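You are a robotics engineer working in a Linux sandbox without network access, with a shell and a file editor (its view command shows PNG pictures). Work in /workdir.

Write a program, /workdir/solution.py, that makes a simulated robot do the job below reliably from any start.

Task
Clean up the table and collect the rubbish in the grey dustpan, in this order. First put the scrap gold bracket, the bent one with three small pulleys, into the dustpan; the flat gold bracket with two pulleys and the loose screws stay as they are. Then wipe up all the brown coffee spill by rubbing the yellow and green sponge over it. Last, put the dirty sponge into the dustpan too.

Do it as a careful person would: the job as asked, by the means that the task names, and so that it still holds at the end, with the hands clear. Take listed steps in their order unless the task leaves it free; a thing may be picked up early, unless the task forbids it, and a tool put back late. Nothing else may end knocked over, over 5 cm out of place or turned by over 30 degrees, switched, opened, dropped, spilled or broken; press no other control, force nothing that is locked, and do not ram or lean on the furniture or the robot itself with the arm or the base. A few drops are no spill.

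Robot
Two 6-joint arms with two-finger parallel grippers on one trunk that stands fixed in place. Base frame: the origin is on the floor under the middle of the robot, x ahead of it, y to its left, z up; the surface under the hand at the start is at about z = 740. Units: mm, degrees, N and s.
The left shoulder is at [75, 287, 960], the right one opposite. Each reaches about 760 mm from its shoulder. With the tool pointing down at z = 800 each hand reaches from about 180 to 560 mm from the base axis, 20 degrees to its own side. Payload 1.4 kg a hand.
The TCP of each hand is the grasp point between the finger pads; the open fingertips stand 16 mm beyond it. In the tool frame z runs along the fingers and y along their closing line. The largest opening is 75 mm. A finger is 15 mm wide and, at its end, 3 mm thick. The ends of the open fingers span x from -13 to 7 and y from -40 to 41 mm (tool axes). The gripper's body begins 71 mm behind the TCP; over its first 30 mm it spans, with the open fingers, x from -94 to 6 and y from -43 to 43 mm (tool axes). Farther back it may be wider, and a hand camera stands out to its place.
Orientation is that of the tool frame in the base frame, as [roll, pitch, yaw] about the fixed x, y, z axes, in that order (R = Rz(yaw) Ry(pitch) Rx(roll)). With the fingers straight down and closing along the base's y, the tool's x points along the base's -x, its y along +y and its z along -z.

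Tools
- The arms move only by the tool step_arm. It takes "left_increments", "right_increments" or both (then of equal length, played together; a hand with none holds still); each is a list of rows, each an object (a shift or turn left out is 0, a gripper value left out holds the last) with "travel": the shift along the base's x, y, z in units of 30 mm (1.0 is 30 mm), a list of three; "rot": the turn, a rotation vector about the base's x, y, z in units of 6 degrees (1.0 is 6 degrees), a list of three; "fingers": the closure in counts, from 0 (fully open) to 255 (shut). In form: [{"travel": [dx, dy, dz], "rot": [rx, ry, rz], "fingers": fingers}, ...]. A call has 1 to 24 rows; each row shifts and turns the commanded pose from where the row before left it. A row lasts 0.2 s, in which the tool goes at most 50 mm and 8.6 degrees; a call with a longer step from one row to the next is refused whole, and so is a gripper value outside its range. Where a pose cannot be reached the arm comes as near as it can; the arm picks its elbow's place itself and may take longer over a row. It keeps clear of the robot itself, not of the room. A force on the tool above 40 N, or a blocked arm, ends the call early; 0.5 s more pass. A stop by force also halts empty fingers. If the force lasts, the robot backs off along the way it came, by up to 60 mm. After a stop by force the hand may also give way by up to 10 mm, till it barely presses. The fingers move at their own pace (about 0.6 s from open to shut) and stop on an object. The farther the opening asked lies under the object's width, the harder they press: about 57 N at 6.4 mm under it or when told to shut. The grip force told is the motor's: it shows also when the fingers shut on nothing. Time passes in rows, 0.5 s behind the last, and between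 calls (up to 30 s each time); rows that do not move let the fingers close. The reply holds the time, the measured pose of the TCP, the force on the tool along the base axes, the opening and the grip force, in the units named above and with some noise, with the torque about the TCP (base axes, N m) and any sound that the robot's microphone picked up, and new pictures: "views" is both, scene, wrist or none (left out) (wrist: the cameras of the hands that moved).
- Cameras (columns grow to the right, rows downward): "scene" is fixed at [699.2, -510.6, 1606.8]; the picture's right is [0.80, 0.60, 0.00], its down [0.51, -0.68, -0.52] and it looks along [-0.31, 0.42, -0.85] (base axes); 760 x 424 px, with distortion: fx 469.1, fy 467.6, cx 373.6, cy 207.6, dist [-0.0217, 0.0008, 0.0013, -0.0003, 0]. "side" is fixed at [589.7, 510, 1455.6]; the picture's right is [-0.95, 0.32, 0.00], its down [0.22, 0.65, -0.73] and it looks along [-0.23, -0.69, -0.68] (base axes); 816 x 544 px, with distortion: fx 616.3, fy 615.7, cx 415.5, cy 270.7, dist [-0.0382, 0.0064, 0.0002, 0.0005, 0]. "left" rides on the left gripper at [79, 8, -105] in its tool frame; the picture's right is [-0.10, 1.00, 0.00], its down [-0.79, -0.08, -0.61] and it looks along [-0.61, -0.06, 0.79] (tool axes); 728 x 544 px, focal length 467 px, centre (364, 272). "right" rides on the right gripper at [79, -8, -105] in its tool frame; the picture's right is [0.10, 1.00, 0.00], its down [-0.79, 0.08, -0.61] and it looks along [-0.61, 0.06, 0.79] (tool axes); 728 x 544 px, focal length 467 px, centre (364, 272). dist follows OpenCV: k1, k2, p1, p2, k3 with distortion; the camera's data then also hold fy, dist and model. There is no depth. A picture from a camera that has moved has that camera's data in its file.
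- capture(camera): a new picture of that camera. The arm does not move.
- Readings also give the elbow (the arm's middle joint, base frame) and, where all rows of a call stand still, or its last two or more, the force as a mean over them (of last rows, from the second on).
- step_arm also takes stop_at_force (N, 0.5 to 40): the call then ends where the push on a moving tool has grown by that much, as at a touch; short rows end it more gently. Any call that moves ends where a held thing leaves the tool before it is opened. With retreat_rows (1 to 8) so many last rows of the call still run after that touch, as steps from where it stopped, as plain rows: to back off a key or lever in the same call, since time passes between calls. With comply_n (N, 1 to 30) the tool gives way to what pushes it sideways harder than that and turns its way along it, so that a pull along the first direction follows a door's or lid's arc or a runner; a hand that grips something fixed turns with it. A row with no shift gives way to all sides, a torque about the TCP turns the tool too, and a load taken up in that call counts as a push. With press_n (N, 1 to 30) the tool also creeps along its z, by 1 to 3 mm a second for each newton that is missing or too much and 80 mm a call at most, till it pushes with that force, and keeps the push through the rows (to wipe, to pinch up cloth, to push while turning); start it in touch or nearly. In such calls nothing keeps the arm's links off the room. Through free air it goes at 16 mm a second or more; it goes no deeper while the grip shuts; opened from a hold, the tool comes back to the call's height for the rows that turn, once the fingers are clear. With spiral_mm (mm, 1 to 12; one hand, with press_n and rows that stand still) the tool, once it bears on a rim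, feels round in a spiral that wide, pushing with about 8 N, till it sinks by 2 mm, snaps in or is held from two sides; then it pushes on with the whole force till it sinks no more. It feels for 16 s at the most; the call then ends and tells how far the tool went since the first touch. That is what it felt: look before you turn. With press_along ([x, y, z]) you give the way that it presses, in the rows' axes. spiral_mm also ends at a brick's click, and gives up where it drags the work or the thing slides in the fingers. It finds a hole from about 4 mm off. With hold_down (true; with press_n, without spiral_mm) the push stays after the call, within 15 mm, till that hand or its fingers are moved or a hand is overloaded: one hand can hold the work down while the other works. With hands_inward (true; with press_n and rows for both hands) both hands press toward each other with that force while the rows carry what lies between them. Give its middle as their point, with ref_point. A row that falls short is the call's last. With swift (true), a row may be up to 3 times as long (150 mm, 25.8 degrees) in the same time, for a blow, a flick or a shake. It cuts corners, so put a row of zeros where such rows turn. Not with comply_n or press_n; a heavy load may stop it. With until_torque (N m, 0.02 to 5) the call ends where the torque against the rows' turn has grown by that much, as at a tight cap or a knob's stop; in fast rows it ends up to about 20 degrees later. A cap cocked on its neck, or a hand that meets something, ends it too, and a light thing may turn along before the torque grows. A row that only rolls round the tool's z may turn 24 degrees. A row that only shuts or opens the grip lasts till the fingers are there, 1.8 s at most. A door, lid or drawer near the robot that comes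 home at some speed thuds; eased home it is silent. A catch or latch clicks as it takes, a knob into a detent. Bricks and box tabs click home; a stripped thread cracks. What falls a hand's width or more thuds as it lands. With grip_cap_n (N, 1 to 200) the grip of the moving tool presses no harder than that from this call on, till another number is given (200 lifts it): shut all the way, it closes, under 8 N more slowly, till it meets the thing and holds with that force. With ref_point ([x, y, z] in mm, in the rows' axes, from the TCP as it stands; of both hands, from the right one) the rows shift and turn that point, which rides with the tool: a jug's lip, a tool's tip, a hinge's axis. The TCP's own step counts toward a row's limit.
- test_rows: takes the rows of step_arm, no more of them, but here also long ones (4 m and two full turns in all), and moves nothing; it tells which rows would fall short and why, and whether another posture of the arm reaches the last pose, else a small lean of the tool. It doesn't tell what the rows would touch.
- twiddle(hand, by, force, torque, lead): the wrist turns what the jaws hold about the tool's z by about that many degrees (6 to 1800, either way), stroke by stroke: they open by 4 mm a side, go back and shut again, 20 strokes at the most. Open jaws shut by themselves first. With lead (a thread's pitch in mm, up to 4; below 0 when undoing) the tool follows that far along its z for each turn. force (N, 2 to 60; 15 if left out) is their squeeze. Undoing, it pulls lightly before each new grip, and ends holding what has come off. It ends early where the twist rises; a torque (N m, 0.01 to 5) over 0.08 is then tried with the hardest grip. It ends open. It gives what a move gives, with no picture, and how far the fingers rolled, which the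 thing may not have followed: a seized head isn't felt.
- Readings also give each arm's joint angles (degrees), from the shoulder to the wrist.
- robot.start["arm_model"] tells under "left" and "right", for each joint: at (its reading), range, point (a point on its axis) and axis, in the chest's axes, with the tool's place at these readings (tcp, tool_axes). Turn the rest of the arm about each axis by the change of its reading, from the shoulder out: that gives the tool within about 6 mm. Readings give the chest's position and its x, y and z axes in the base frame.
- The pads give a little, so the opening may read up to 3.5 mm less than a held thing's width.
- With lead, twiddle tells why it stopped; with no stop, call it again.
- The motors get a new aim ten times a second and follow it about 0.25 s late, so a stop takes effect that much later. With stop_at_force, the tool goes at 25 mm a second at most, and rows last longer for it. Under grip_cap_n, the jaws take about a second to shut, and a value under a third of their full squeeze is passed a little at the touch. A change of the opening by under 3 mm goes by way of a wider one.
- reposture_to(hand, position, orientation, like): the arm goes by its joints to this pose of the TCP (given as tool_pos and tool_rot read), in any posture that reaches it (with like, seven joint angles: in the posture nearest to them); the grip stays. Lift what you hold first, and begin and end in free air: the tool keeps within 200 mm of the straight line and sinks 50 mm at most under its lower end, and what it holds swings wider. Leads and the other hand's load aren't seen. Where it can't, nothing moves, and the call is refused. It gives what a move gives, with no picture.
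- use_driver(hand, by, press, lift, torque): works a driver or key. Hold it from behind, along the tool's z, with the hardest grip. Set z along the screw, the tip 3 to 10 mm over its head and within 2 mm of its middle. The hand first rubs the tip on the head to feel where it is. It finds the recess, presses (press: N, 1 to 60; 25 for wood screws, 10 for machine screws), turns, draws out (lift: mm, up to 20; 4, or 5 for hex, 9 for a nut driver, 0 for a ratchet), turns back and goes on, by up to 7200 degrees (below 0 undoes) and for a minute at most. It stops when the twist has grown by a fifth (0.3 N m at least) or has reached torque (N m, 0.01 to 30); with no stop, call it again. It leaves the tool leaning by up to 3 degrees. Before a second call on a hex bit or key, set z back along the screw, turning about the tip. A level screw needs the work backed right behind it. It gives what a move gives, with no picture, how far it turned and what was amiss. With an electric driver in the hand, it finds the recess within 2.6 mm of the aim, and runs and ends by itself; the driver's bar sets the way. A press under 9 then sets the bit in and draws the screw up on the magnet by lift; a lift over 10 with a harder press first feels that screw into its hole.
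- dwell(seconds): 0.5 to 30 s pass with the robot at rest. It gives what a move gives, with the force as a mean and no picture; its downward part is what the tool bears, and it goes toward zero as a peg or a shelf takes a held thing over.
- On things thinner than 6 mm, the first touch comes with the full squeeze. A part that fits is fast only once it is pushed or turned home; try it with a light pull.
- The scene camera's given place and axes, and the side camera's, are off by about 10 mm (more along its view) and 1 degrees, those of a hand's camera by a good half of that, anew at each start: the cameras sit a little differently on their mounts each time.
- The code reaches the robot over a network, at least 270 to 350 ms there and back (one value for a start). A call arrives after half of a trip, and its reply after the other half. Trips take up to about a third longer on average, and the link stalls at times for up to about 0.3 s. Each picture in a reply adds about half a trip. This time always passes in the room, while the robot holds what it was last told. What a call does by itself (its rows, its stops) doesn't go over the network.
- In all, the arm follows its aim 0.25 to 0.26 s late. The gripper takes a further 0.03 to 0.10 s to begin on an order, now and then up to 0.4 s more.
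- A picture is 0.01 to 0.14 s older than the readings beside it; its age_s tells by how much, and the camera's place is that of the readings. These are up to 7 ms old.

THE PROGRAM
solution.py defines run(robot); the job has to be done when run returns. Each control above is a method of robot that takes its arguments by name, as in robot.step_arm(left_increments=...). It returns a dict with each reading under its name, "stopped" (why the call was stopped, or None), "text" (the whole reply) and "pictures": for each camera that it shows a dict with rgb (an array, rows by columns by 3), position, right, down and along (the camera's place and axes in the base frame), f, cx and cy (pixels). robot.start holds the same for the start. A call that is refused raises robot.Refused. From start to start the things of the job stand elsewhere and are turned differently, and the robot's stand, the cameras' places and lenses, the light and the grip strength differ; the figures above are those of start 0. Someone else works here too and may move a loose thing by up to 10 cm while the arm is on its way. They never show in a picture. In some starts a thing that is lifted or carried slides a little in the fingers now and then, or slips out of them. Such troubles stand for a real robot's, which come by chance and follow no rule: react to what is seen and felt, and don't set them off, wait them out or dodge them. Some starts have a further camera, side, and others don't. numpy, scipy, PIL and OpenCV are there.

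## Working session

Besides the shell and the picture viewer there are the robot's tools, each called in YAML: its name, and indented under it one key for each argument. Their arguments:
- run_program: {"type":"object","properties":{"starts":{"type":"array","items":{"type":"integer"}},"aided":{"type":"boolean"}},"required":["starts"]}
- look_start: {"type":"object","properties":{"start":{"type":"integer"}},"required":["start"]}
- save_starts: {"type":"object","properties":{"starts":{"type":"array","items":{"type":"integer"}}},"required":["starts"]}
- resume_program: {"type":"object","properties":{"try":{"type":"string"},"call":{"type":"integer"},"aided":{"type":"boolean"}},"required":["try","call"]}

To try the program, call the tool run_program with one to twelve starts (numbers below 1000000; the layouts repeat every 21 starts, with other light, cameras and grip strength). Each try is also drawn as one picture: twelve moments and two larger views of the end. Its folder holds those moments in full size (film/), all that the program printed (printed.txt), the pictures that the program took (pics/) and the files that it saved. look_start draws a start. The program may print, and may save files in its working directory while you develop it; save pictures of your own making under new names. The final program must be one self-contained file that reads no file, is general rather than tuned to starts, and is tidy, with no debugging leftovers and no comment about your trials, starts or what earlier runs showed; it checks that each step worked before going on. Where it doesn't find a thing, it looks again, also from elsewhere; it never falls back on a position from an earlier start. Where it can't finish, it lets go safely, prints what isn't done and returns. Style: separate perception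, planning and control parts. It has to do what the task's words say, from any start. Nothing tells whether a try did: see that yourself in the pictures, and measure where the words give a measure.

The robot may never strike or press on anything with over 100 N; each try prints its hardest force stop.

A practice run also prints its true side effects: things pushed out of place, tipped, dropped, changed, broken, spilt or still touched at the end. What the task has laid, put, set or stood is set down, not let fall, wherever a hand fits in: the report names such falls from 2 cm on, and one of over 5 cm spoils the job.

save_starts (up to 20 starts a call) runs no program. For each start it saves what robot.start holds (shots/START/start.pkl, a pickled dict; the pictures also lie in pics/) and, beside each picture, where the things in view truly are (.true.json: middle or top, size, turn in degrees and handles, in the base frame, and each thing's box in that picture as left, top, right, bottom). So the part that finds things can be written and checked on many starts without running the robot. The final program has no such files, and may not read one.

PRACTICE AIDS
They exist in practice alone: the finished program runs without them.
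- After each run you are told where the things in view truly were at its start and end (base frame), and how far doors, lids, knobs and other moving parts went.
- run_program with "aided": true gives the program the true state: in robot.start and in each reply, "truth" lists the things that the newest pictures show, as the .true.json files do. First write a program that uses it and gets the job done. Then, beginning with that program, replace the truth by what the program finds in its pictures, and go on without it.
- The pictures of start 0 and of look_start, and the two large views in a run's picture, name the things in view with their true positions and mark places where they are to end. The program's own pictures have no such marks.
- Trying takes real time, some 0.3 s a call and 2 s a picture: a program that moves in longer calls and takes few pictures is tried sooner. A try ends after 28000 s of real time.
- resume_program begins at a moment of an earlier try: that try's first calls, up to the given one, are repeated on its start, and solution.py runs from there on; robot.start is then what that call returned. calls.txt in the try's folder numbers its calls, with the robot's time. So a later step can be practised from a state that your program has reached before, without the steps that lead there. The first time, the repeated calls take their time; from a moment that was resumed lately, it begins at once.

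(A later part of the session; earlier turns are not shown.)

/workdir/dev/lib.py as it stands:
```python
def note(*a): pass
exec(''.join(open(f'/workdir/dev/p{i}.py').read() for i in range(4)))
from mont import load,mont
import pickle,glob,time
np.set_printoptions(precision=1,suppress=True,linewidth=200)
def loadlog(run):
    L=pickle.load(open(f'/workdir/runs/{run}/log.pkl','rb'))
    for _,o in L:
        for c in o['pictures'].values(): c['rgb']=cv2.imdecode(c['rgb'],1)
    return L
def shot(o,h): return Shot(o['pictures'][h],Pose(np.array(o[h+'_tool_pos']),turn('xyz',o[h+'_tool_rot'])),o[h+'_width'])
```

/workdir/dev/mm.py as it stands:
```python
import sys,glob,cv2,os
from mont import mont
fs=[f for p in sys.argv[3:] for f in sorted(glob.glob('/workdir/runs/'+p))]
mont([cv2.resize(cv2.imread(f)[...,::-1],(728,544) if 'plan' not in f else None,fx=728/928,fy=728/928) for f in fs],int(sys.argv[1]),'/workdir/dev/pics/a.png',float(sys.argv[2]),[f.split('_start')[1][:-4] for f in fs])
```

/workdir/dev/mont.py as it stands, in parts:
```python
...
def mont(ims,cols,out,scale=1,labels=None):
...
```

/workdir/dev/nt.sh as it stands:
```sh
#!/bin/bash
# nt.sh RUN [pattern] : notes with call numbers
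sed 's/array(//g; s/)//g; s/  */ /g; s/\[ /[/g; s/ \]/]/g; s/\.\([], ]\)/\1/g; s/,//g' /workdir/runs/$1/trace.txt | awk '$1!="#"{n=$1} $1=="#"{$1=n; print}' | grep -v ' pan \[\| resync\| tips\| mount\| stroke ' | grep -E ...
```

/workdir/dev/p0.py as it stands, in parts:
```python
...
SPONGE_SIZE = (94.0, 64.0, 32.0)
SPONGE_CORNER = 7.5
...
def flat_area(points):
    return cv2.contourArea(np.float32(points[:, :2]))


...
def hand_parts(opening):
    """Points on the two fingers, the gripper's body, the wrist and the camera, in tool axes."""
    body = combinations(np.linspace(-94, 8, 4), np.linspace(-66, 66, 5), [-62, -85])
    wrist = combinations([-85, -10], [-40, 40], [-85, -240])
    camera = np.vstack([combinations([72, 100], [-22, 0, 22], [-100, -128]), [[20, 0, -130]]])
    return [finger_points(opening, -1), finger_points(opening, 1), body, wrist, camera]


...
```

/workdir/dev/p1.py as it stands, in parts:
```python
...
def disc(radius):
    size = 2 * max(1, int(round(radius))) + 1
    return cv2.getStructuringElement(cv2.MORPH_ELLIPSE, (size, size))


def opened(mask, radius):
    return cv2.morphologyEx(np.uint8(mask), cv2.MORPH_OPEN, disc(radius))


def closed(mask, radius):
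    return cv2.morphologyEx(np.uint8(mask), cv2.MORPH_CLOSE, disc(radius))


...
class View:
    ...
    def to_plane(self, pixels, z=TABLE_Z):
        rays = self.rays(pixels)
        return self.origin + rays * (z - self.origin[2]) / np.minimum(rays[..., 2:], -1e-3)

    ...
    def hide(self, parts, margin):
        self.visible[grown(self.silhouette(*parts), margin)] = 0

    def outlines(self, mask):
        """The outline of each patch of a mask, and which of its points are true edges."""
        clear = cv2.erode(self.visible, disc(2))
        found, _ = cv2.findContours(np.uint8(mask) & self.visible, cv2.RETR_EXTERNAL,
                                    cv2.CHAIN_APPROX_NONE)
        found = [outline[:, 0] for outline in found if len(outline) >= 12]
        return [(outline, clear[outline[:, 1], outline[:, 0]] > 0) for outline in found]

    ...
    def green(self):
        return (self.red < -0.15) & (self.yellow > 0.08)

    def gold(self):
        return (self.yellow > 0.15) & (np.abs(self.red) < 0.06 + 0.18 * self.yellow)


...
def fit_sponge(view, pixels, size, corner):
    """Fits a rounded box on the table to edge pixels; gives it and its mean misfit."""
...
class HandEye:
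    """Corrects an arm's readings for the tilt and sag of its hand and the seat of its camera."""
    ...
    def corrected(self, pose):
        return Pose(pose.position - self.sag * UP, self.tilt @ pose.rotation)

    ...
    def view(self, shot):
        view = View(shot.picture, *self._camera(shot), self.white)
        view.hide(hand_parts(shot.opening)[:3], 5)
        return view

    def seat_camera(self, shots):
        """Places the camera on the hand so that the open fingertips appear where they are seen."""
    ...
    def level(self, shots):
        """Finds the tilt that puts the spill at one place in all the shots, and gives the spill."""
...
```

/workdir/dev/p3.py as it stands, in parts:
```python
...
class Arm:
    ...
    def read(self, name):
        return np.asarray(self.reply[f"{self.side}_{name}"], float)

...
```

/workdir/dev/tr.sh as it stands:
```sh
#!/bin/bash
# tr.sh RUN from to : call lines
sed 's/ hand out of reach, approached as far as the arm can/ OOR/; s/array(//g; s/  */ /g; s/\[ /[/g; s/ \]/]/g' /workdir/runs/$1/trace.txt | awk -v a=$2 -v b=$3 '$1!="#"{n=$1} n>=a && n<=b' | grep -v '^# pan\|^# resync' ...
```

View /workdir/dev/pics/a.png

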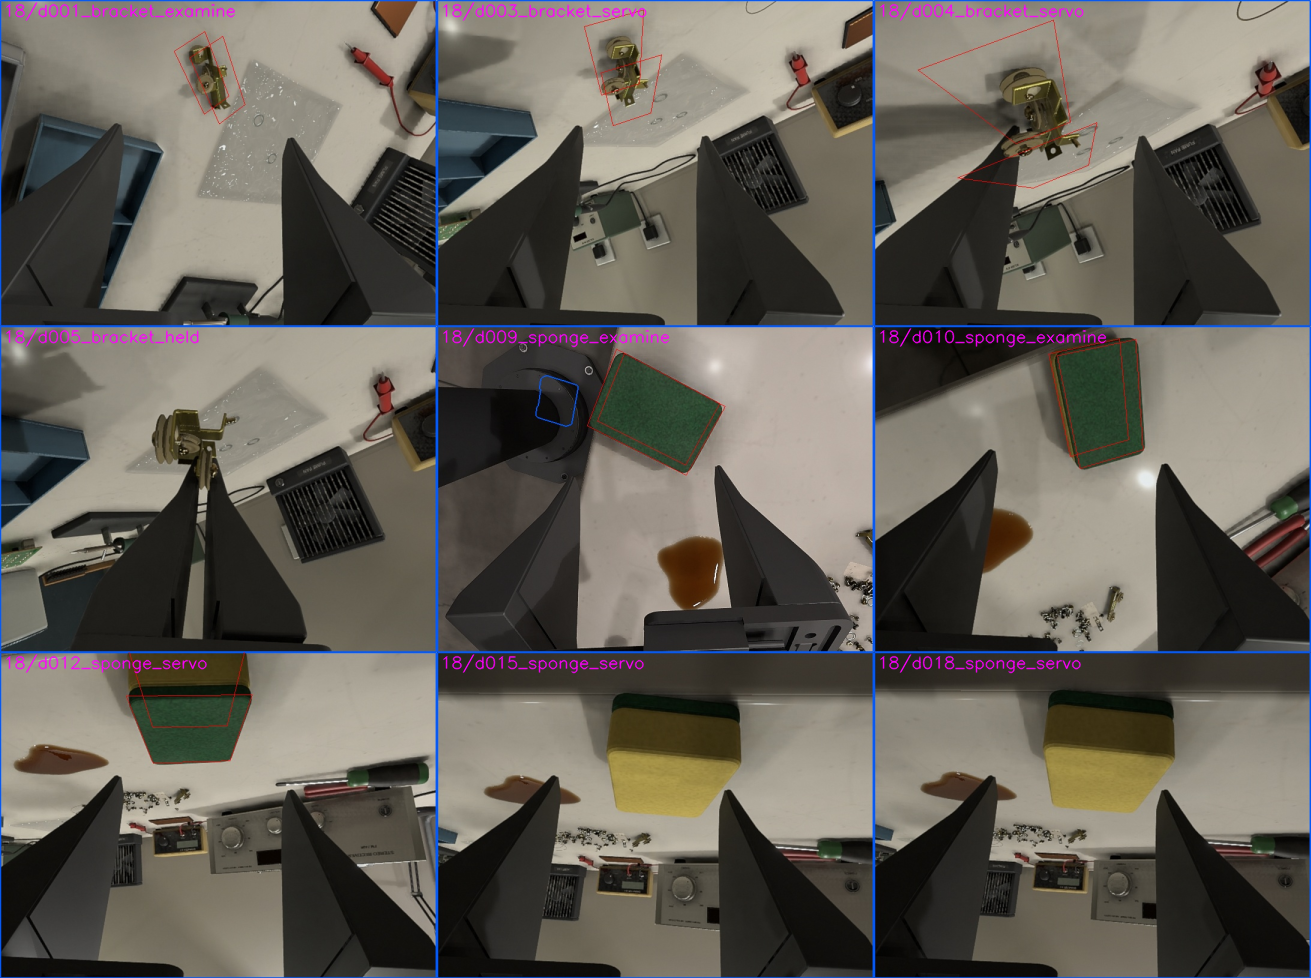

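```bash
cd /workdir/dev; ./nt.sh 011_start7 | sed -n 6,62p
```

```text
22 bracket rough ([563.8 -139.7 753.5] -55 [49.5 24.1 27] True err [-9.2 0.3 0.5] yaw -5
27 bracket examine ([575 -135.3 753.5] -49 [54.9 30.2 27] True err [2 4.7 0.5] yaw 1
27 plan right bracket cost 11.06 at [571.4 -131.7 762.3] posture [18.1 14.4 -13.5 -66.5] zxy [-48.9 8 -18] thing yaw -48.87 open 52.2 slack 33.73
32 bracket servo ([571.8 -134.3 753.5] -45 [55.7 29.4 27] True err [-1.2 5.7 0.5] yaw 5
32 offset [-1.9 2.2 0] [-1.3 -1.1 -0] 3.55
40 touch -0.26 0.0
41 bracket servo ([573.6 -135.4 753.5] -46 [63.9 30 27] True err [0.6 4.6 0.5] yaw 4
41 offset [0.4 -0.4 0] [0.5 0.4 0] 2.94
42 TROUBLE the right arm was stopped: stopped in row 1 (right hand: the held thing left the tool; the commanded pose is now the measured one
44 bracket rough ([556.2 -146.3 753.5] -58 [39.9 19.8 27] False err [-12.8 -9.3 -55.5] yaw -25
52 bracket examine ([502.9 -90.2 753.5] -83 [73.7 28.6 27] True err [-7.1 23.8 -85.5] yaw -14
52 plan right bracket cost 15.85 at [498.1 -90.8 758.1] posture [25.2 11.4 -3.7 -17.9] zxy [7 0 -12] thing yaw -83.03 open 75.0 slack 48.94
57 bracket servo None
57 TROUBLE the bracket is no longer where it was seen
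60 bracket rough ([296.1 -303.9 753.5] -53 [44.3 30.2 27] True err [-8.9 9.1 -2.5] yaw -26
63 bracket examine ([303.4 -313.1 753.5] -29 [57.5 24.2 27] True err [-1.6 -0.1 -2.5] yaw -2
63 plan right bracket cost 12.66 at [298.6 -311.6 758.4] posture [-2.2 17.4 -4.6 -14.2] zxy [-17.1 0 -18] thing yaw -29.14 open 48.52 slack 67.72
68 bracket servo ([311.5 -316.1 753.5] -27 [62.1 27.7 27] True err [6.5 -3.1 -2.5] yaw 0
68 offset [8.2 -2.5 0] [-0.1 -0.4 -0] 2.38
76 touch 2.82 0.0
77 bracket servo ([313 -316.5 753.5] -22 [60.4 28 27] True err [8 -3.5 -2.5] yaw 5
77 offset [5.6 -1.7 0] [0 0.1 0] 7.23
80 bracket held 0.42 w 22.0 None in hand [-3.7 -5 3.8] thought [-5.2 0 6.8]
80 plan right bracket cost 4.77 at [449 -283.8 758.3] posture [3.7 12.1 -14.4 -49.1] zxy [-47 -0 -18.7] thing yaw -59.14 open 48.52 slack 121.19
84 bracket held 0.42 w 22.0 None in hand [-3.9 -6.1 4] thought [-5.2 0 6.8]
93 set down -0.8
100 bracket examine ([439.9 -293.5 753.5] -33 [56.3 25.1 27] True err [-2.1 -3.5 -2.5] yaw -2
100 sponge rough ([344.1 253.7 756] 95 True err [1.1 -2.3 0] yaw 0
106 sponge examine ([334.3 252.7 756] 95 True err [-8.7 -3.3 0] yaw 0
106 plan left sponge cost 27.9 at [334.7 248.7 764] posture [-1.5 -0 0 96.5] zxy [95 0 0] thing yaw 94.96 open 75.0 slack 39.03
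111 sponge servo ([339.3 250.9 756] 96 True err [-3.7 -5.1 0] yaw 1
111 offset [0.2 -2.2 0] [4.8 0.4 -0] 0.88
120 touch 0.2 0.0
121 sponge servo ([341.2 251.1 756] 95 True err [-1.8 -4.9 0] yaw 0
121 offset [0.1 -1.1 0] [1.9 0.2 -0] -1.07
126 sponge held 1.00 w 36.5 None in hand [-5.9 -2.8 12.7] thought [-2.4 -0 11.3]
126 plan left sponge cost 27.29 at [356.3 122 767.3] posture [-33.9 -0.3 0.4 -21] zxy [-54.9 0.3 0.4] thing yaw -54.16 open 75.0 slack 97.22
129 sponge held 1.00 w 36.5 None in hand [-2.3 3 14.8] thought [-2.4 -0 11.3]
138 set down -1.9
141 sponge rough ([359.5 121.4 756] 122 True err [-0.5 -1.6 0] yaw 0
145 sponge examine ([358.6 120.1 756] -57 True err [-1.4 -2.9 0] yaw 1
145 plan right sponge cost 3.81 at [361.5 115.6 765.5] posture [51.2 7.8 22.8 70.5] zxy [123.2 0 -24] thing yaw -56.79 open 75.0 slack 33.24
150 sponge servo ([357.4 119 756] 123 True err [-2.6 -4 0] yaw 1
150 offset [0.1 -0.2 0] [-1.3 -0.8 0] -0.01
160 touch -0.68 2.82
161 sponge servo None
161 TROUBLE the sponge is no longer where it was seen
162 sponge rough ([356.3 117.7 756] 118 True err [-0.7 -2.3 0] yaw -1
166 sponge examine ([350.1 114.2 756] -60 True err [-6.9 -5.8 0] yaw 0
166 plan left sponge cost 2.98 at [348.1 117.6 764] posture [-35.5 -0 0 -24.8] zxy [-60.3 0 0] thing yaw -60.25 open 75.0 slack 100.85
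171 sponge servo ([355.5 114.2 756] 120 True err [-1.5 -5.8 0] yaw 1
171 offset [1.3 -2.3 0] [4.1 2.3 0] 0.4
180 touch 2.5 0.0
181 sponge servo ([355.9 118.7 756] 121 True err [-1.1 -1.3 0] yaw 1
181 offset [-1.2 2 0] [2.2 1.3 0] 0.46
184 TROUBLE the left arm was stopped: stopped in row 4 (left hand: the held thing left the tool; the commanded pose is now the measured one
189 sponge rough ([349.6 118 756] 121 True err [-0.4 -1 0] yaw -1
```

```bash
cd /workdir/dev; ./tr.sh 011_start7 40 46 200; ./tr.sh 011_start7 180 187 200;  ./nt.sh 011_start7 'plan|TROUBLE|touch' | sed -n 17,50p; ls ../runs/011_start7 | grep servo | tr '\n' ' '
```

```text
40 r t 67.7 n 1 p [565.7 -132.9 761.7] e [-3.6 -0. 7.3] [-0.1 0.4 0.4] f [3.1 2.1 2.5] w 51.8 0.2 sl 35 
# touch -0.26 0.0
41 r t 68.7 n 1 p [565.6 -132.8 761.5] e [-3.7 0.1 7.1] [-0.1 0.4 0.4] f [-0.4 1. 3.5] w 51.8 0.0 sl 35 
# check bracket servo ([573.6, -135.4, 753.5]), -46, [63.9, 30. , 27.]), True) err [0.6 4.6 0.5] yaw 4
# offset [0.4 -0.4 0.] [0.5 0.4 0.] 2.94
42 r t 72.0 n 4 p [569. -132.2 761.2] e [-0.3 0.7 6.8] [-0. -0.3 0.4] f [-6.1 -2.1 0.5] w 8.9 24.5 sl 35 stopped in row 1 (right hand): the held thing left the tool; the commanded pose is now the meas
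# TROUBLE the right arm was stopped: stopped in row 1 (right hand): the held thing left the tool; the commanded pose is now the measured one
44 r t 75.1 n 6 p [550.6 -125.2 817.1] e [-0.3 -1.4 -7.3] [0.1 0.5 0.2] f [9.5 3.5 -2.2] w 8.8 23.4 sl 40 
# check bracket rough ([556.2, -146.3, 753.5]), -58, [39.9, 19.8, 27.]), False) err [-12.8 -9.3 -55.5] yaw -25
180 l t 312.0 n 1 p [352.2 118.6 759.] e [-1.4 -1.4 7.4] [-0.1 -0.1 0.5] f [-3.8 0.4 5.5] w 74.5 0.3 sl 106 
# touch 2.5 0.0
181 l t 313.1 n 1 p [352.2 118.6 759.] e [-1.4 -1.4 7.4] [-0.1 -0.1 0.5] f [-3.4 1.1 4.7] w 74.5 0.6 sl 106 
# check sponge servo ([355.9, 118.7, 756.]), 121, [94., 64., 32.]), True) err [-1.1 -1.3 0.] yaw 1
# offset [-1.2 2. 0.] [2.2 1.3 0.] 0.46
182 l t 314.7 n 2 p [349.5 121.4 760.6] e [-4.1 1.4 -6.4] [0.4 0.6 0.5] f [2.3 -2.9 -3.2] w 74.5 0.1 sl 101 
183 l t 315.7 n 1 p [348.8 122.5 766.8] e [-4.8 2.5 -6.6] [0.4 0.7 0.5] f [0.2 -0.7 -2.5] w 74.5 0.0 sl 99 
184 l t 319.8 n 4 p [350.4 122.9 771.2] e [-3.2 2.9 -2.2] [0.6 0.7 0.3] f [0.1 -0.3 0.3] w 36.9 9.1 sl 99 stopped in row 4 (left hand): the held thing left the tool; the commanded pose is now the meas
# TROUBLE the left arm was stopped: stopped in row 4 (left hand): the held thing left the tool; the commanded pose is now the measured one
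186 l t 322.6 n 5 p [348.4 125.1 829.1] e [-2.7 2.7 -5.2] [0.5 0.6 -0.1] f [-0.9 -0.3 -2.] w 36.9 8.3 sl 74 
184 TROUBLE the left arm was stopped: stopped in row 4 (left hand: the held thing left the tool; the commanded pose is now the measured one
192 plan left sponge cost 3.0 at [340.9 116.8 764] posture [-36 -0 0 -22.1] zxy [-58.1 0 0] thing yaw 121.88 open 75.0 slack 102.18
206 touch 2.7 0.0
212 plan left sponge cost 3.0 at [350.5 120 766.2] posture [-27.8 -0.4 -0.7 29.6] zxy [1.8 -0.4 0.7] thing yaw 182.4 open 75.0 slack 99.4
232 plan right sponge cost 3.08 at [355.7 121.3 765.4] posture [55.8 11 -14.3 -51.8] zxy [2.6 0 -18] thing yaw 2.56 open 75.0 slack 32.53
246 touch 1.22 0.0
247 TROUBLE the sponge is no longer where it was seen
252 plan left sponge cost 3.0 at [351.4 117.6 764] posture [-28.3 -0 0 30.5] zxy [2.2 0 0] thing yaw 2.2 open 75.0 slack 100.71
266 touch 0.5 0.0
272 plan left sponge cost 2.87 at [352.9 127.8 769] posture [-33.8 -0.5 0.5 -24.3] zxy [-58.1 0.2 0.6] thing yaw -57.01 open 75.0 slack 98.03
290 plan right sponge cost 3.98 at [361.3 115.9 765.5] posture [51.2 8.4 22.6 69] zxy [121.9 0 -24] thing yaw 121.88 open 75.0 slack 34.48
304 touch 1.94 0.0
305 TROUBLE the sponge is no longer where it was seen
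310 plan left sponge cost 2.97 at [346.4 116.5 764] posture [-35.8 -0 0 -25] zxy [-60.8 0 0] thing yaw -60.79 open 75.0 slack 101.1
324 touch 2.6 0.0
330 plan left sponge cost 2.97 at [351.8 120.3 769.2] posture [-28.2 -0.2 -0.1 27.3] zxy [-0.9 -0 0.3] thing yaw -0.45 open 75.0 slack 98.13
348 plan right sponge cost 3.14 at [355.2 120.7 765.4] posture [55.8 10.3 -14.9 -54.8] zxy [-0.3 0 -18] thing yaw 179.68 open 75.0 slack 31.91
362 touch 1.52 0.0
363 TROUBLE the sponge is no longer where it was seen
368 plan left sponge cost 2.98 at [350.8 116.2 764] posture [-28.7 -0 0 29.1] zxy [0.4 0 0] thing yaw 0.36 open 75.0 slack 100.45
382 touch 0.5 0.0
388 plan left sponge cost 2.98 at [349 120.1 767.7] posture [-28.4 -0.5 0.1 28.4] zxy [0 0.3 0.4] thing yaw 1.17 open 75.0 slack 98.56
406 plan right sponge cost 2.94 at [357.1 121.4 765.4] posture [55.7 10.4 -14.8 -54.3] zxy [-0 0 -18] thing yaw 179.98 open 75.0 slack 30.51
420 touch 1.52 0.0
421 TROUBLE the sponge is no longer where it was seen
426 plan left sponge cost 2.98 at [352.9 117.6 764] posture [-28.5 -0 0 28.1] zxy [-0.4 0 0] thing yaw -0.41 open 75.0 slack 100.03
440 touch 1.0 0.0
446 plan left sponge cost 2.98 at [348.6 120.2 767.2] posture [-28.5 -0.6 0 28] zxy [-0.5 0.3 0.5] thing yaw 0.4 open 75.0 slack 98.64
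465 plan right sponge cost 3.29 at [357.3 121 765.4] posture [55.6 10.3 -14.9 -54.8] zxy [-0.5 0 -18] thing yaw -0.54 open 75.0 slack 30.47
479 touch 1.72 0.0
480 TROUBLE the sponge is no longer where it was seen
485 plan left sponge cost 2.99 at [352.7 115.9 764] posture [-28.6 -0 0 29.4] zxy [0.8 0 0] thing yaw 180.77 open 75.0 slack 99.99
499 touch 0.8 0.0
505 plan left sponge cost 2.99 at [349.3 120.1 768.6] posture [-28.3 -0.5 -0.1 28.9] zxy [0.6 0.1 0.5] thing yaw 181.59 open 75.0 slack 98.37
d003_bracket_servo.jpg d004_bracket_servo.jpg d007_bracket_servo.jpg d010_bracket_servo.jpg d011_bracket_servo.jpg d018_sponge_servo.jpg d019_sponge_servo.jpg d025_sponge_servo.jpg d026_sponge_servo.jpg d029_sponge_servo.jpg d030_sponge_servo.jpg d033_sponge_servo.jpg d034_sponge_servo.jpg d040_sponge_servo.jpg d041_sponge_servo.jpg d044_sponge_servo.jpg d045_sponge_servo.jpg d051_sponge_servo.jpg d052_sponge_servo.jpg d055_sponge_servo.jpg d056_sponge_servo.jpg d062_sponge_servo.jpg d063_sponge_servo.jpg d066_sponge_servo.jpg d067_sponge_servo.jpg d073_sponge_servo.jpg d074_sponge_servo.jpg d077_sponge_servo.jpg d078_sponge_servo.jpg d084_sponge_servo.jpg d085_sponge_servo.jpg d088_sponge_servo.jpg d089_sponge_servo.jpg d095_sponge_servo.jpg d096_sponge_servo.jpg 
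```

```bash
cd /workdir/dev; ./nt.sh 011_start0 'plan|TROUBLE|touch|held|wipe|stains|set down|spill'
```

```text
[478.4 spill left [461.6 15.8 740]
[497.3 spill right [460.5 10.9 740]
27 plan right bracket cost 24.48 at [679.3 -145.8 769] posture [9.7 38.4 30 65.9] zxy [76.9 -24 -42] thing yaw -79.08 open 57.23 slack 27.02
42 touch -7.2 0.0
53 touch 0.0 -7.2
57 bracket held 0.34 w 24.4 None in hand [7.7 1.9 6.6] thought [3.8 1.2 9]
57 plan right bracket cost 9.63 at [506.3 -282.2 762.4] posture [-3.6 39.7 29 64.3] zxy [61.8 -24.5 -42.4] thing yaw -94.08 open 57.23 slack 91.95
61 bracket held 0.34 w 24.5 None in hand [8.1 -0.7 4] thought [3.8 1.2 9]
70 set down 0.7
83 plan left sponge cost 4.09 at [445.5 137.6 764] posture [-18.6 -0 0 44.3] zxy [25.7 0 0] thing yaw 25.67 open 75.0 slack 78.32
98 touch -1.0 0.0
104 sponge held 1.00 w 37.2 None in hand [-11.9 2 10.8] thought [-7.3 -0 12]
104 plan left sponge cost 4.08 at [405.2 122.6 768.1] posture [-22.3 -0.9 -0.1 47.8] zxy [25.5 0.6 0.7] thing yaw 25.91 open 75.0 slack 85.62
106 sponge held 1.00 w 37.2 None in hand [-11.6 2.4 11.3] thought [-7.3 -0 12]
115 set down -5.0
123 plan right sponge cost 4.17 at [416.6 119.7 765.5] posture [51 21.4 -11.1 -26] zxy [22.8 -0 -24] thing yaw 22.83 open 75.0 slack 28.24
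137 touch 5.74 -7.2
142 TROUBLE the right arm was stopped: stopped in row 4 (right hand: the held thing left the tool; the commanded pose is now the measured one
150 plan left sponge cost 4.09 at [389.8 114.7 764] posture [-24.2 -0 0 50.1] zxy [25.9 0 0] thing yaw 25.9 open 75.0 slack 93.52
164 touch -0.4 0.0
171 sponge held 1.00 w 37.1 None in hand [-11.5 1.8 15.5] thought [-6.3 -0 14.5]
171 plan left sponge cost 4.09 at [406.2 123 770.6] posture [-22.1 -1.1 -0.1 48.4] zxy [26.3 0.7 0.8] thing yaw 26.18 open 75.0 slack 84.25
173 sponge held 1.00 w 37.1 None in hand [-9.9 1.4 15] thought [-6.3 -0 14.5]
182 set down -4.0
190 plan right sponge cost 3.73 at [416.7 116.7 765.5] posture [50.7 21.7 -10.5 -24.7] zxy [24 0 -24] thing yaw 23.96 open 75.0 slack 31.02
205 touch -1.66 0.0
210 TROUBLE the right arm was stopped: stopped in row 2 (right hand: the held thing left the tool; the commanded pose is now the measured one
216 plan left sponge cost 6.7 at [383 109.4 764] posture [-25.3 -0 0 50.1] zxy [24.8 0 0] thing yaw 24.79 open 75.0 slack 94.55
231 touch -1.2 0.0
238 sponge held 1.00 w 36.7 None in hand [-13.1 1.9 13.1] thought [-8.8 -0 12.2]
238 plan left sponge cost 6.7 at [453.9 162.1 768.4] posture [-15.2 -1.5 -0.4 40.3] zxy [25.1 0.7 1.4] thing yaw 24.94 open 75.0 slack 70.89
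240 sponge held 1.00 w 36.7 None in hand [-11.9 0.8 11.9] thought [-8.8 -0 12.2]
250 set down -5.6
260 plan right sponge cost 6.34 at [465.9 155.4 764.6] posture [51.7 38.6 -18 -21.1] zxy [24.2 -0 -42] thing yaw 24.21 open 75.0 slack 36.24
276 touch -4.57 0.0
277 TROUBLE the sponge is no longer where it was seen
283 plan left sponge cost 5.14 at [456.1 161.5 764] posture [-15 -0 0 45.4] zxy [30.5 0 0] thing yaw 30.49 open 75.0 slack 78.11
298 touch -1.0 0.0
303 TROUBLE the left arm was stopped: stopped in row 3 (left hand: the held thing left the tool; the commanded pose is now the measured one
311 plan left sponge cost 4.11 at [449.9 160.5 764] posture [-15.3 -0 0 45.1] zxy [29.7 0 0] thing yaw 29.74 open 75.0 slack 80.12
326 touch -1.2 0.0
332 sponge held 1.00 w 37.6 None in hand [-12.2 1.1 12.3] thought [-9 -0 12.7]
332 plan left sponge cost 4.12 at [403.9 121.4 768.8] posture [-22.2 -0.8 -0.2 51.8] zxy [29.6 0.5 0.7] thing yaw 30.04 open 75.0 slack 86.68
334 sponge held 1.00 w 37.6 None in hand [-14 2.6 13.2] thought [-9 -0 12.7]
344 set down -5.4
352 plan right sponge cost 4.45 at [416.6 117.1 765.5] posture [50.6 22.2 -9.4 -21.9] zxy [26.8 0 -24] thing yaw 26.85 open 75.0 slack 31.98
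368 touch -1.36 0.0
375 sponge held 0.97 w 36.6 None in hand [-0.8 5.8 17.7] thought [4.1 0 16.8]
375 plan right sponge cost 0.06 at [408.7 118.6 773.1] posture [50.1 23.4 2 6.3] zxy [56.6 -0.7 -23.4] thing yaw 56.29 open 75.0 slack 37.18
377 sponge held 0.98 w 36.6 None in hand [-4.3 7.9 17.7] thought [4.1 0 16.8]
386 set down -3.3
394 plan left sponge cost 5.18 at [406.9 131.4 764] posture [-32.5 -0 0 -90.4] zxy [-122.9 0 0] thing yaw 57.11 open 75.0 slack 51.21
409 touch 0.5 -1.2
415 sponge held 1.00 w 37.3 None in hand [-2.8 -3.2 14.3] thought [-3.4 0 13.1]
415 TROUBLE no way was found to hold the sponge
415 wipe 16.86 [[445.4 40 769.1]
418 sponge held 1.00 w 37.3 None in hand [-8.4 1 14.8] thought [-3.4 0 13.1]
427 rub touch -1.7
446 plan left sponge cost 21.7 at [459.7 163.1 769.1] posture [-13.1 0.4 -0.2 70.5] zxy [57.3 -0.4 0.1] thing yaw -122.91 open 75.0 slack 83.21
449 stains 99 1.0
449 TROUBLE some coffee is left on the table
449 wipe 23.21 [[445 39.3 769.1]
452 sponge held 1.00 w 37.4 None in hand [-9 0 13.8] thought [-3.4 0 13.1]
460 rub touch 0.7
479 plan left sponge cost 21.7 at [459.7 163.1 769.1] posture [-13.1 0.4 -0.2 70.5] zxy [57.3 -0.4 0.1] thing yaw -122.91 open 75.0 slack 83.21
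482 stains 99 1.0
482 TROUBLE some coffee is left on the table
482 wipe 23.21 [[445 39.3 769.1]
485 sponge held 1.00 w 37.2 None in hand [-9 0 13.8] thought [-3.4 0 13.1]
494 rub touch -1.6
513 plan left sponge cost 21.7 at [459.7 163.1 769.1] posture [-13.1 0.4 -0.2 70.5] zxy [57.3 -0.4 0.1] thing yaw -122.91 open 75.0 slack 83.21
516 stains 113 1.0
516 TROUBLE some coffee is left on the table
519 sponge held 1.00 w 37.0 None in hand [-2.1 -2.9 14.7] thought [-3.4 0 13.1]
529 set down -5.5
```

```bash
cd /workdir/dev; python mm.py 3 0.6 '011_start0/*stains*' '011_start7/d02[56]*' '011_start7/d04[01]*' '011_start7/d01[89]*'; ./tr.sh 011_start0 427 446 150 | grep -v '^#'
```

```text
427 l t 753.9 n 1 p [446.8 39.2 767.1] e [4.6 -0.9 14.4] [-0.7 -0.8 -0.1] f [0. 0. 3.2] w 37.2 10.1 sl 62 
428 l t 755.3 n 3 p [471.7 19. 767.3] e [-3.6 5.5 12.6] [0.3 1. -0.3] f [-9.3 5.6 4.2] w 37.2 9.9 sl 24 
429 l t 756.5 n 2 p [458.4 23.3 767.] e [19.5 -6.6 12.3] [-2.3 -3.6 0.4] f [8.3 -3.9 0.9] w 37.2 10.0 sl 59 
430 l t 757.7 n 2 p [465.9 17.5 767.3] e [-0.7 5.5 12.6] [0.1 0.4 0.2] f [-9. 6.2 4.] w 37.2 9.3 sl 31 
431 l t 758.9 n 2 p [452.8 17.1 766.8] e [20.4 -2.8 12.1] [-1.6 -3.5 0.7] f [8.5 -3.1 1.2] w 37.2 9.6 sl 56 
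432 l t 760.1 n 2 p [459.8 16.6 767.2] e [-3.2 4. 12.5] [0.7 0.4 0.1] f [-10. 6.5 4.] w 37.2 8.9 sl 34 
433 l t 761.3 n 2 p [455.5 25.5 767.3] e [10.1 -14.5 12.6] [-2.6 -2.4 -0.2] f [8. -6.1 1.8] w 37.2 10.5 sl 62 
434 l t 762.8 n 3 p [473.5 11.6 768.] e [-5.1 3.1 13.3] [-0.3 1.2 -0.3] f [-9.6 6.3 3.4] w 37.2 9.6 sl 19 
435 l t 764.5 n 4 p [441. 25.8 767.5] e [19.6 -10.1 12.8] [-2.9 -3.7 0.3] f [7.7 -3.3 1.5] w 37.2 9.8 sl 58 
436 l t 765.9 n 3 p [463.2 10.9 767.9] e [-3.9 3.8 13.2] [0.1 1. 0.1] f [-10.5 7.4 4.5] w 37.2 9.7 sl 28 
437 l t 767.3 n 3 p [434.5 14. 767.2] e [20.5 -8.4 12.5] [-2.4 -3.8 0.5] f [7.1 -3.8 1.3] w 37.2 9.8 sl 54 
438 l t 768.7 n 3 p [459.5 8.8 767.1] e [-6.3 -0.1 12.4] [0.2 1. -0.3] f [-11.2 5. 4.4] w 37.2 10.1 sl 30 
439 l t 770.1 n 3 p [449.9 37.4 767.] e [13.6 -15.7 12.3] [-3.2 -2.7 0.] f [6.2 -5.3 1.7] w 37.2 9.5 sl 64 
440 l t 771.8 n 4 p [477.6 13.5 768.] e [-2.7 3.3 13.3] [-0.1 0.9 -0.2] f [-7.8 5.9 3.3] w 37.2 9.8 sl 18 
441 l t 773.4 n 4 p [439.8 29.5 767.2] e [20.3 -10.1 12.5] [-2.7 -3.7 0.3] f [9.5 -3.5 1.2] w 37.2 9.5 sl 59 
442 l t 774.9 n 3 p [466.7 11.2 767.7] e [-3.5 3.1 13.] [0.1 1. -0.] f [-11.9 8.1 2.8] w 37.2 9.7 sl 26 
443 l t 776.5 n 4 p [432.8 19. 767.2] e [20.7 -8.6 12.5] [-2.4 -3.7 0.4] f [6.5 -3.5 0.9] w 37.2 9.7 sl 55 
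444 l t 777.9 n 3 p [464.5 11.9 768.1] e [-4.5 -0.4 13.4] [0.1 0.7 -0.1] f [-9.9 5.1 3.1] w 37.2 9.5 sl 29 
445 l t 779.3 n 3 p [447.9 41.5 767.4] e [15.6 -13.9 12.7] [-2.7 -3. 0.2] f [6.3 -4.9 0.9] w 37.2 9.9 sl 64 
446 l t 781.2 n 5 p [429.1 56.4 815.4] e [-3.1 0.8 -5.] [0.2 1.2 0.3] f [-1.2 0.8 -3.1] w 37.4 8.6 sl 61 
```

View /workdir/dev/pics/a.png

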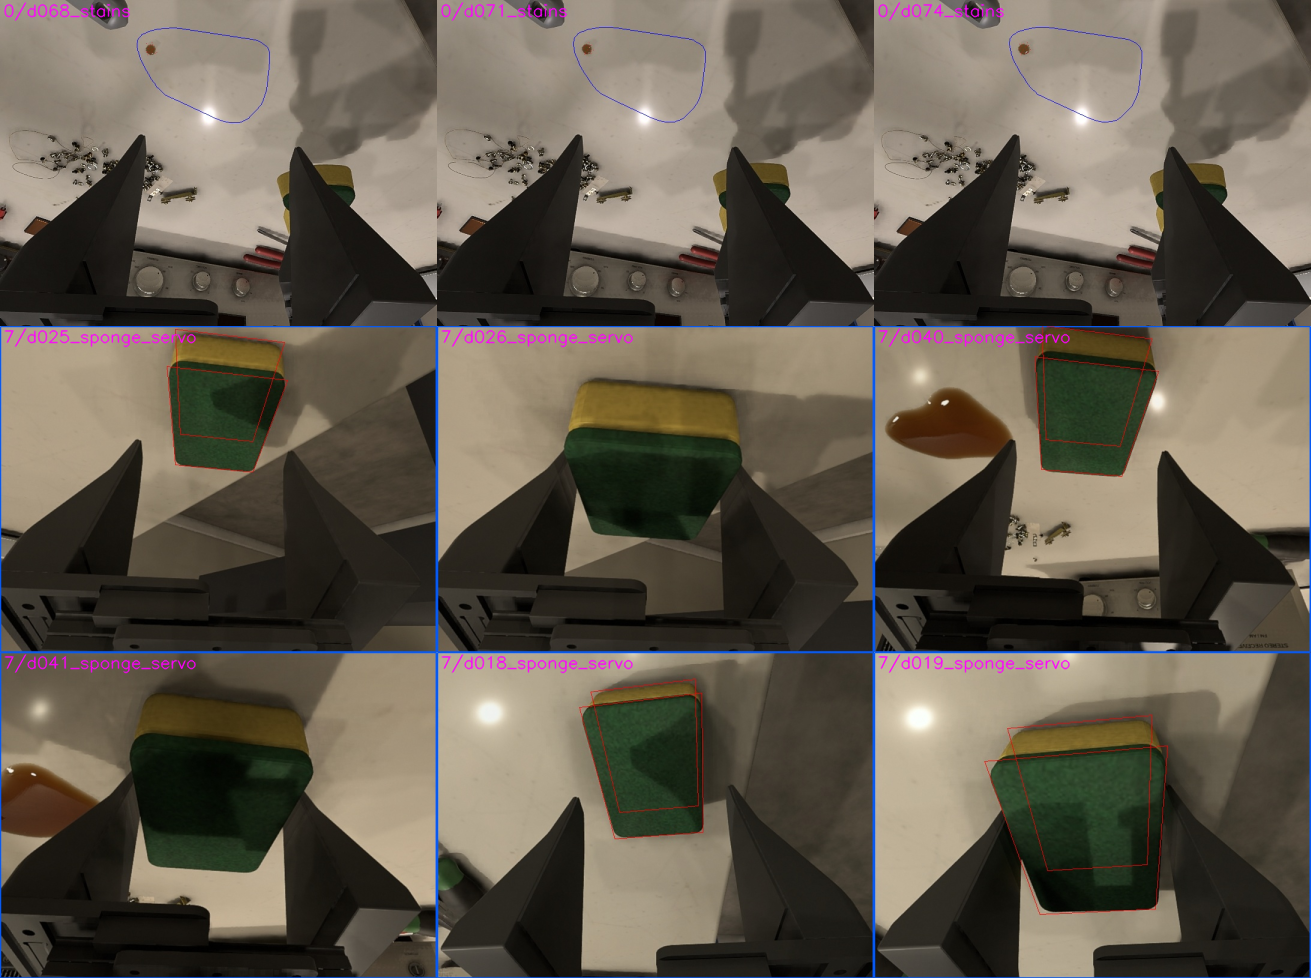

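```bash
cd /workdir/dev; ls ../runs/011_start0 | grep plan | head -4 | tr '\n' ' '; python mm.py 2 0.8 '011_start0/d012*' '011_start7/d017*'; cat > t6.py <<'EOF'
from lib import *
L=dict(loadlog('011_start7'))
eye=HandEye(shot(L[0],'right')); ks=[k for k in L if 'right' in L[k]['pictures'] and k>0][:4]; sh=[shot(L[k],'right') for k in ks]; eye.seat_camera(sh); eye.level(sh); eye.sag=2
ims=[]
for k in (160,246):
    k=[j for j in L if j>=k and 'right' in L[j]['pictures']][0]
    v=eye.view(shot(L[k],'right')); g,y=v.green(),v.gold()&(v.yellow>0.3)
    im=L[k]['pictures']['right']['rgb'].copy(); im[g]=(0,255,0); im[y]=(255,255,0); im[v.visible==0]//=3; ims.append(im)
    for o,t in v.outlines(opened(closed(g|y,2),2)):
        p=v.to_plane(o,756); print(k,len(o),flat_area(p),t.mean())
        if len(o)>300: print(fit_sponge(v,o[t][::5],SPONGE_SIZE,SPONGE_CORNER))
mont(ims,2,'pics/b.png',0.7,['a','b'])
EOF
python t6.py
```

```text
d002_plan.jpg d007_plan.jpg d011_plan.jpg d015_plan.jpg 160 897 11713.076130099827 1.0
(Thing(centre=array([356.5, 120. , 756. ]), yaw=np.float64(123.34952849458713), size=(94.0, 64.0, 32.0), whole=True), 0.39782481754650906)
246 20 98.31959567312151 1.0
246 12 41.36796957999468 1.0
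246 75 842.7285813204944 1.0
246 38 123.81584095512517 1.0
246 958 10391.590232551098 1.0
(Thing(centre=array([357.9, 124.8, 756. ]), yaw=np.float64(182.0067769579033), size=(94.0, 64.0, 32.0), whole=True), 0.2896078412901653)
```

View /workdir/dev/pics/a.png

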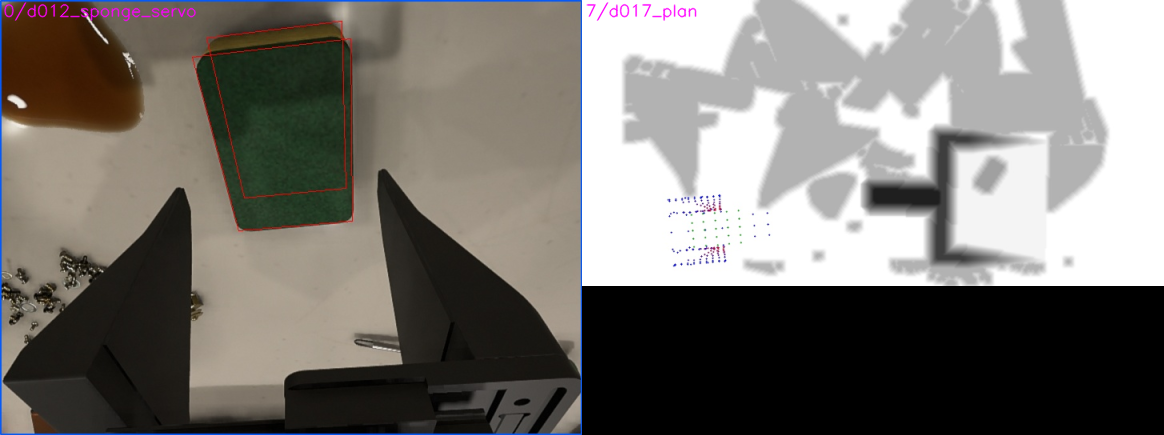

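View /workdir/dev/pics/b.png

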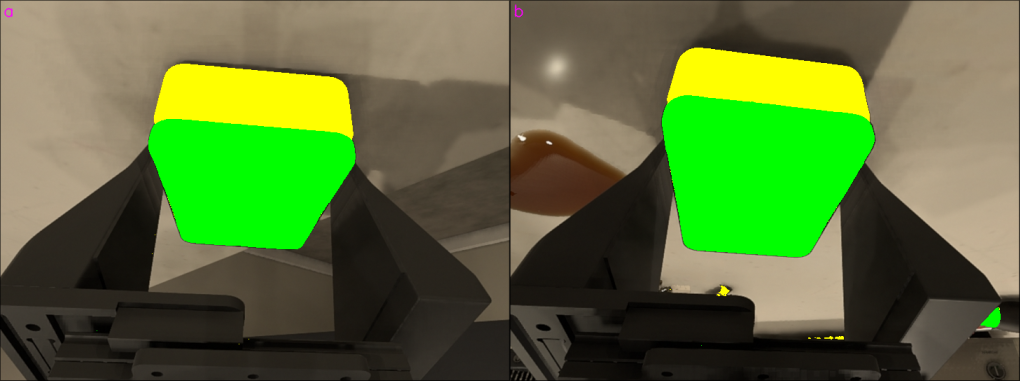

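```bash
cd /workdir/dev; python - <<'EOF'
s=open('p1.py').read()
s=s.replace("""        view.hide(hand_parts(shot.opening)[:3], 5)
""","""        view.hide(map(self.corrected(shot.pose).to_base, hand_parts(shot.opening)[:3]), 5)
""")
open('p1.py','w').write(s)
EOF
cat > t6.py <<'EOF'
from lib import *
ims=[]
for run in ('011_start7','011_start0','011_start18'):
  L=dict(loadlog(run))
  for h in ('left','right'):
    eye=HandEye(shot(L[0],h)); ks=[k for k in L if h in L[k]['pictures'] and k>0]; sh=[shot(L[k],h) for k in ks[:4]]; eye.seat_camera(sh); eye.level(sh)
    R=[]
    for k in ks[4:22]:
        v=eye.view(shot(L[k],h)); g,y=v.green(),v.gold()&(v.yellow>0.3)
        os_=v.outlines(opened(closed(g|y,2),2))
        if os_:
            o,t=max(os_,key=lambda a:len(a[0])); pad=opened(cv2.fillPoly(np.zeros_like(v.visible), [o], 1) & g, 1) > 0
            if pad.sum()>8000: R.append((round(float(np.median(v.yellow[pad]/-v.red[pad])),2),round(float(np.median(v.light[pad])),2)))
        if k in (ks[3],ks[7]) and run!='011_start18':
            im=L[k]['pictures'][h]['rgb'].copy(); im[cv2.morphologyEx(v.visible, cv2.MORPH_GRADIENT, disc(1)) > 0] = (0, 190, 255); ims.append(im)
    print(run,h,R)
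mont(ims,4,'pics/b.png',0.5,list('abcdefgh'))
EOF
python t6.py
```

```text
011_start7 left [(0.66, 0.32), (0.7, 0.29), (0.71, 0.27), (0.7, 0.25), (0.7, 0.28), (0.67, 0.35), (0.68, 0.35), (0.7, 0.45), (0.68, 0.34), (0.68, 0.35), (0.71, 0.45), (0.7, 0.28), (0.83, 0.13), (0.67, 0.35), (0.7, 0.29), (0.83, 0.15), (0.83, 0.13), (0.72, 0.27)]
011_start7 right [(0.67, 0.36), (0.73, 0.29), (0.88, 0.21), (0.68, 0.35), (0.71, 0.29)]
011_start0 left [(0.64, 0.38), (0.69, 0.28), (0.73, 0.21), (0.72, 0.19), (0.76, 0.15), (0.64, 0.39), (0.68, 0.26), (0.77, 0.2), (0.78, 0.14), (0.8, 0.14), (0.65, 0.36), (0.68, 0.26), (0.79, 0.19), (0.79, 0.14), (0.72, 0.19), (0.64, 0.36), (0.68, 0.25), (0.72, 0.2)]
011_start0 right [(0.65, 0.34), (0.67, 0.26), (0.75, 0.16), (0.65, 0.34), (0.67, 0.27), (0.72, 0.18), (0.65, 0.35), (0.65, 0.34), (0.94, 0.17), (0.65, 0.34), (0.67, 0.27)]
011_start18 left [(0.62, 0.35)]
011_start18 right [(0.64, 0.3), (0.64, 0.3)]
```

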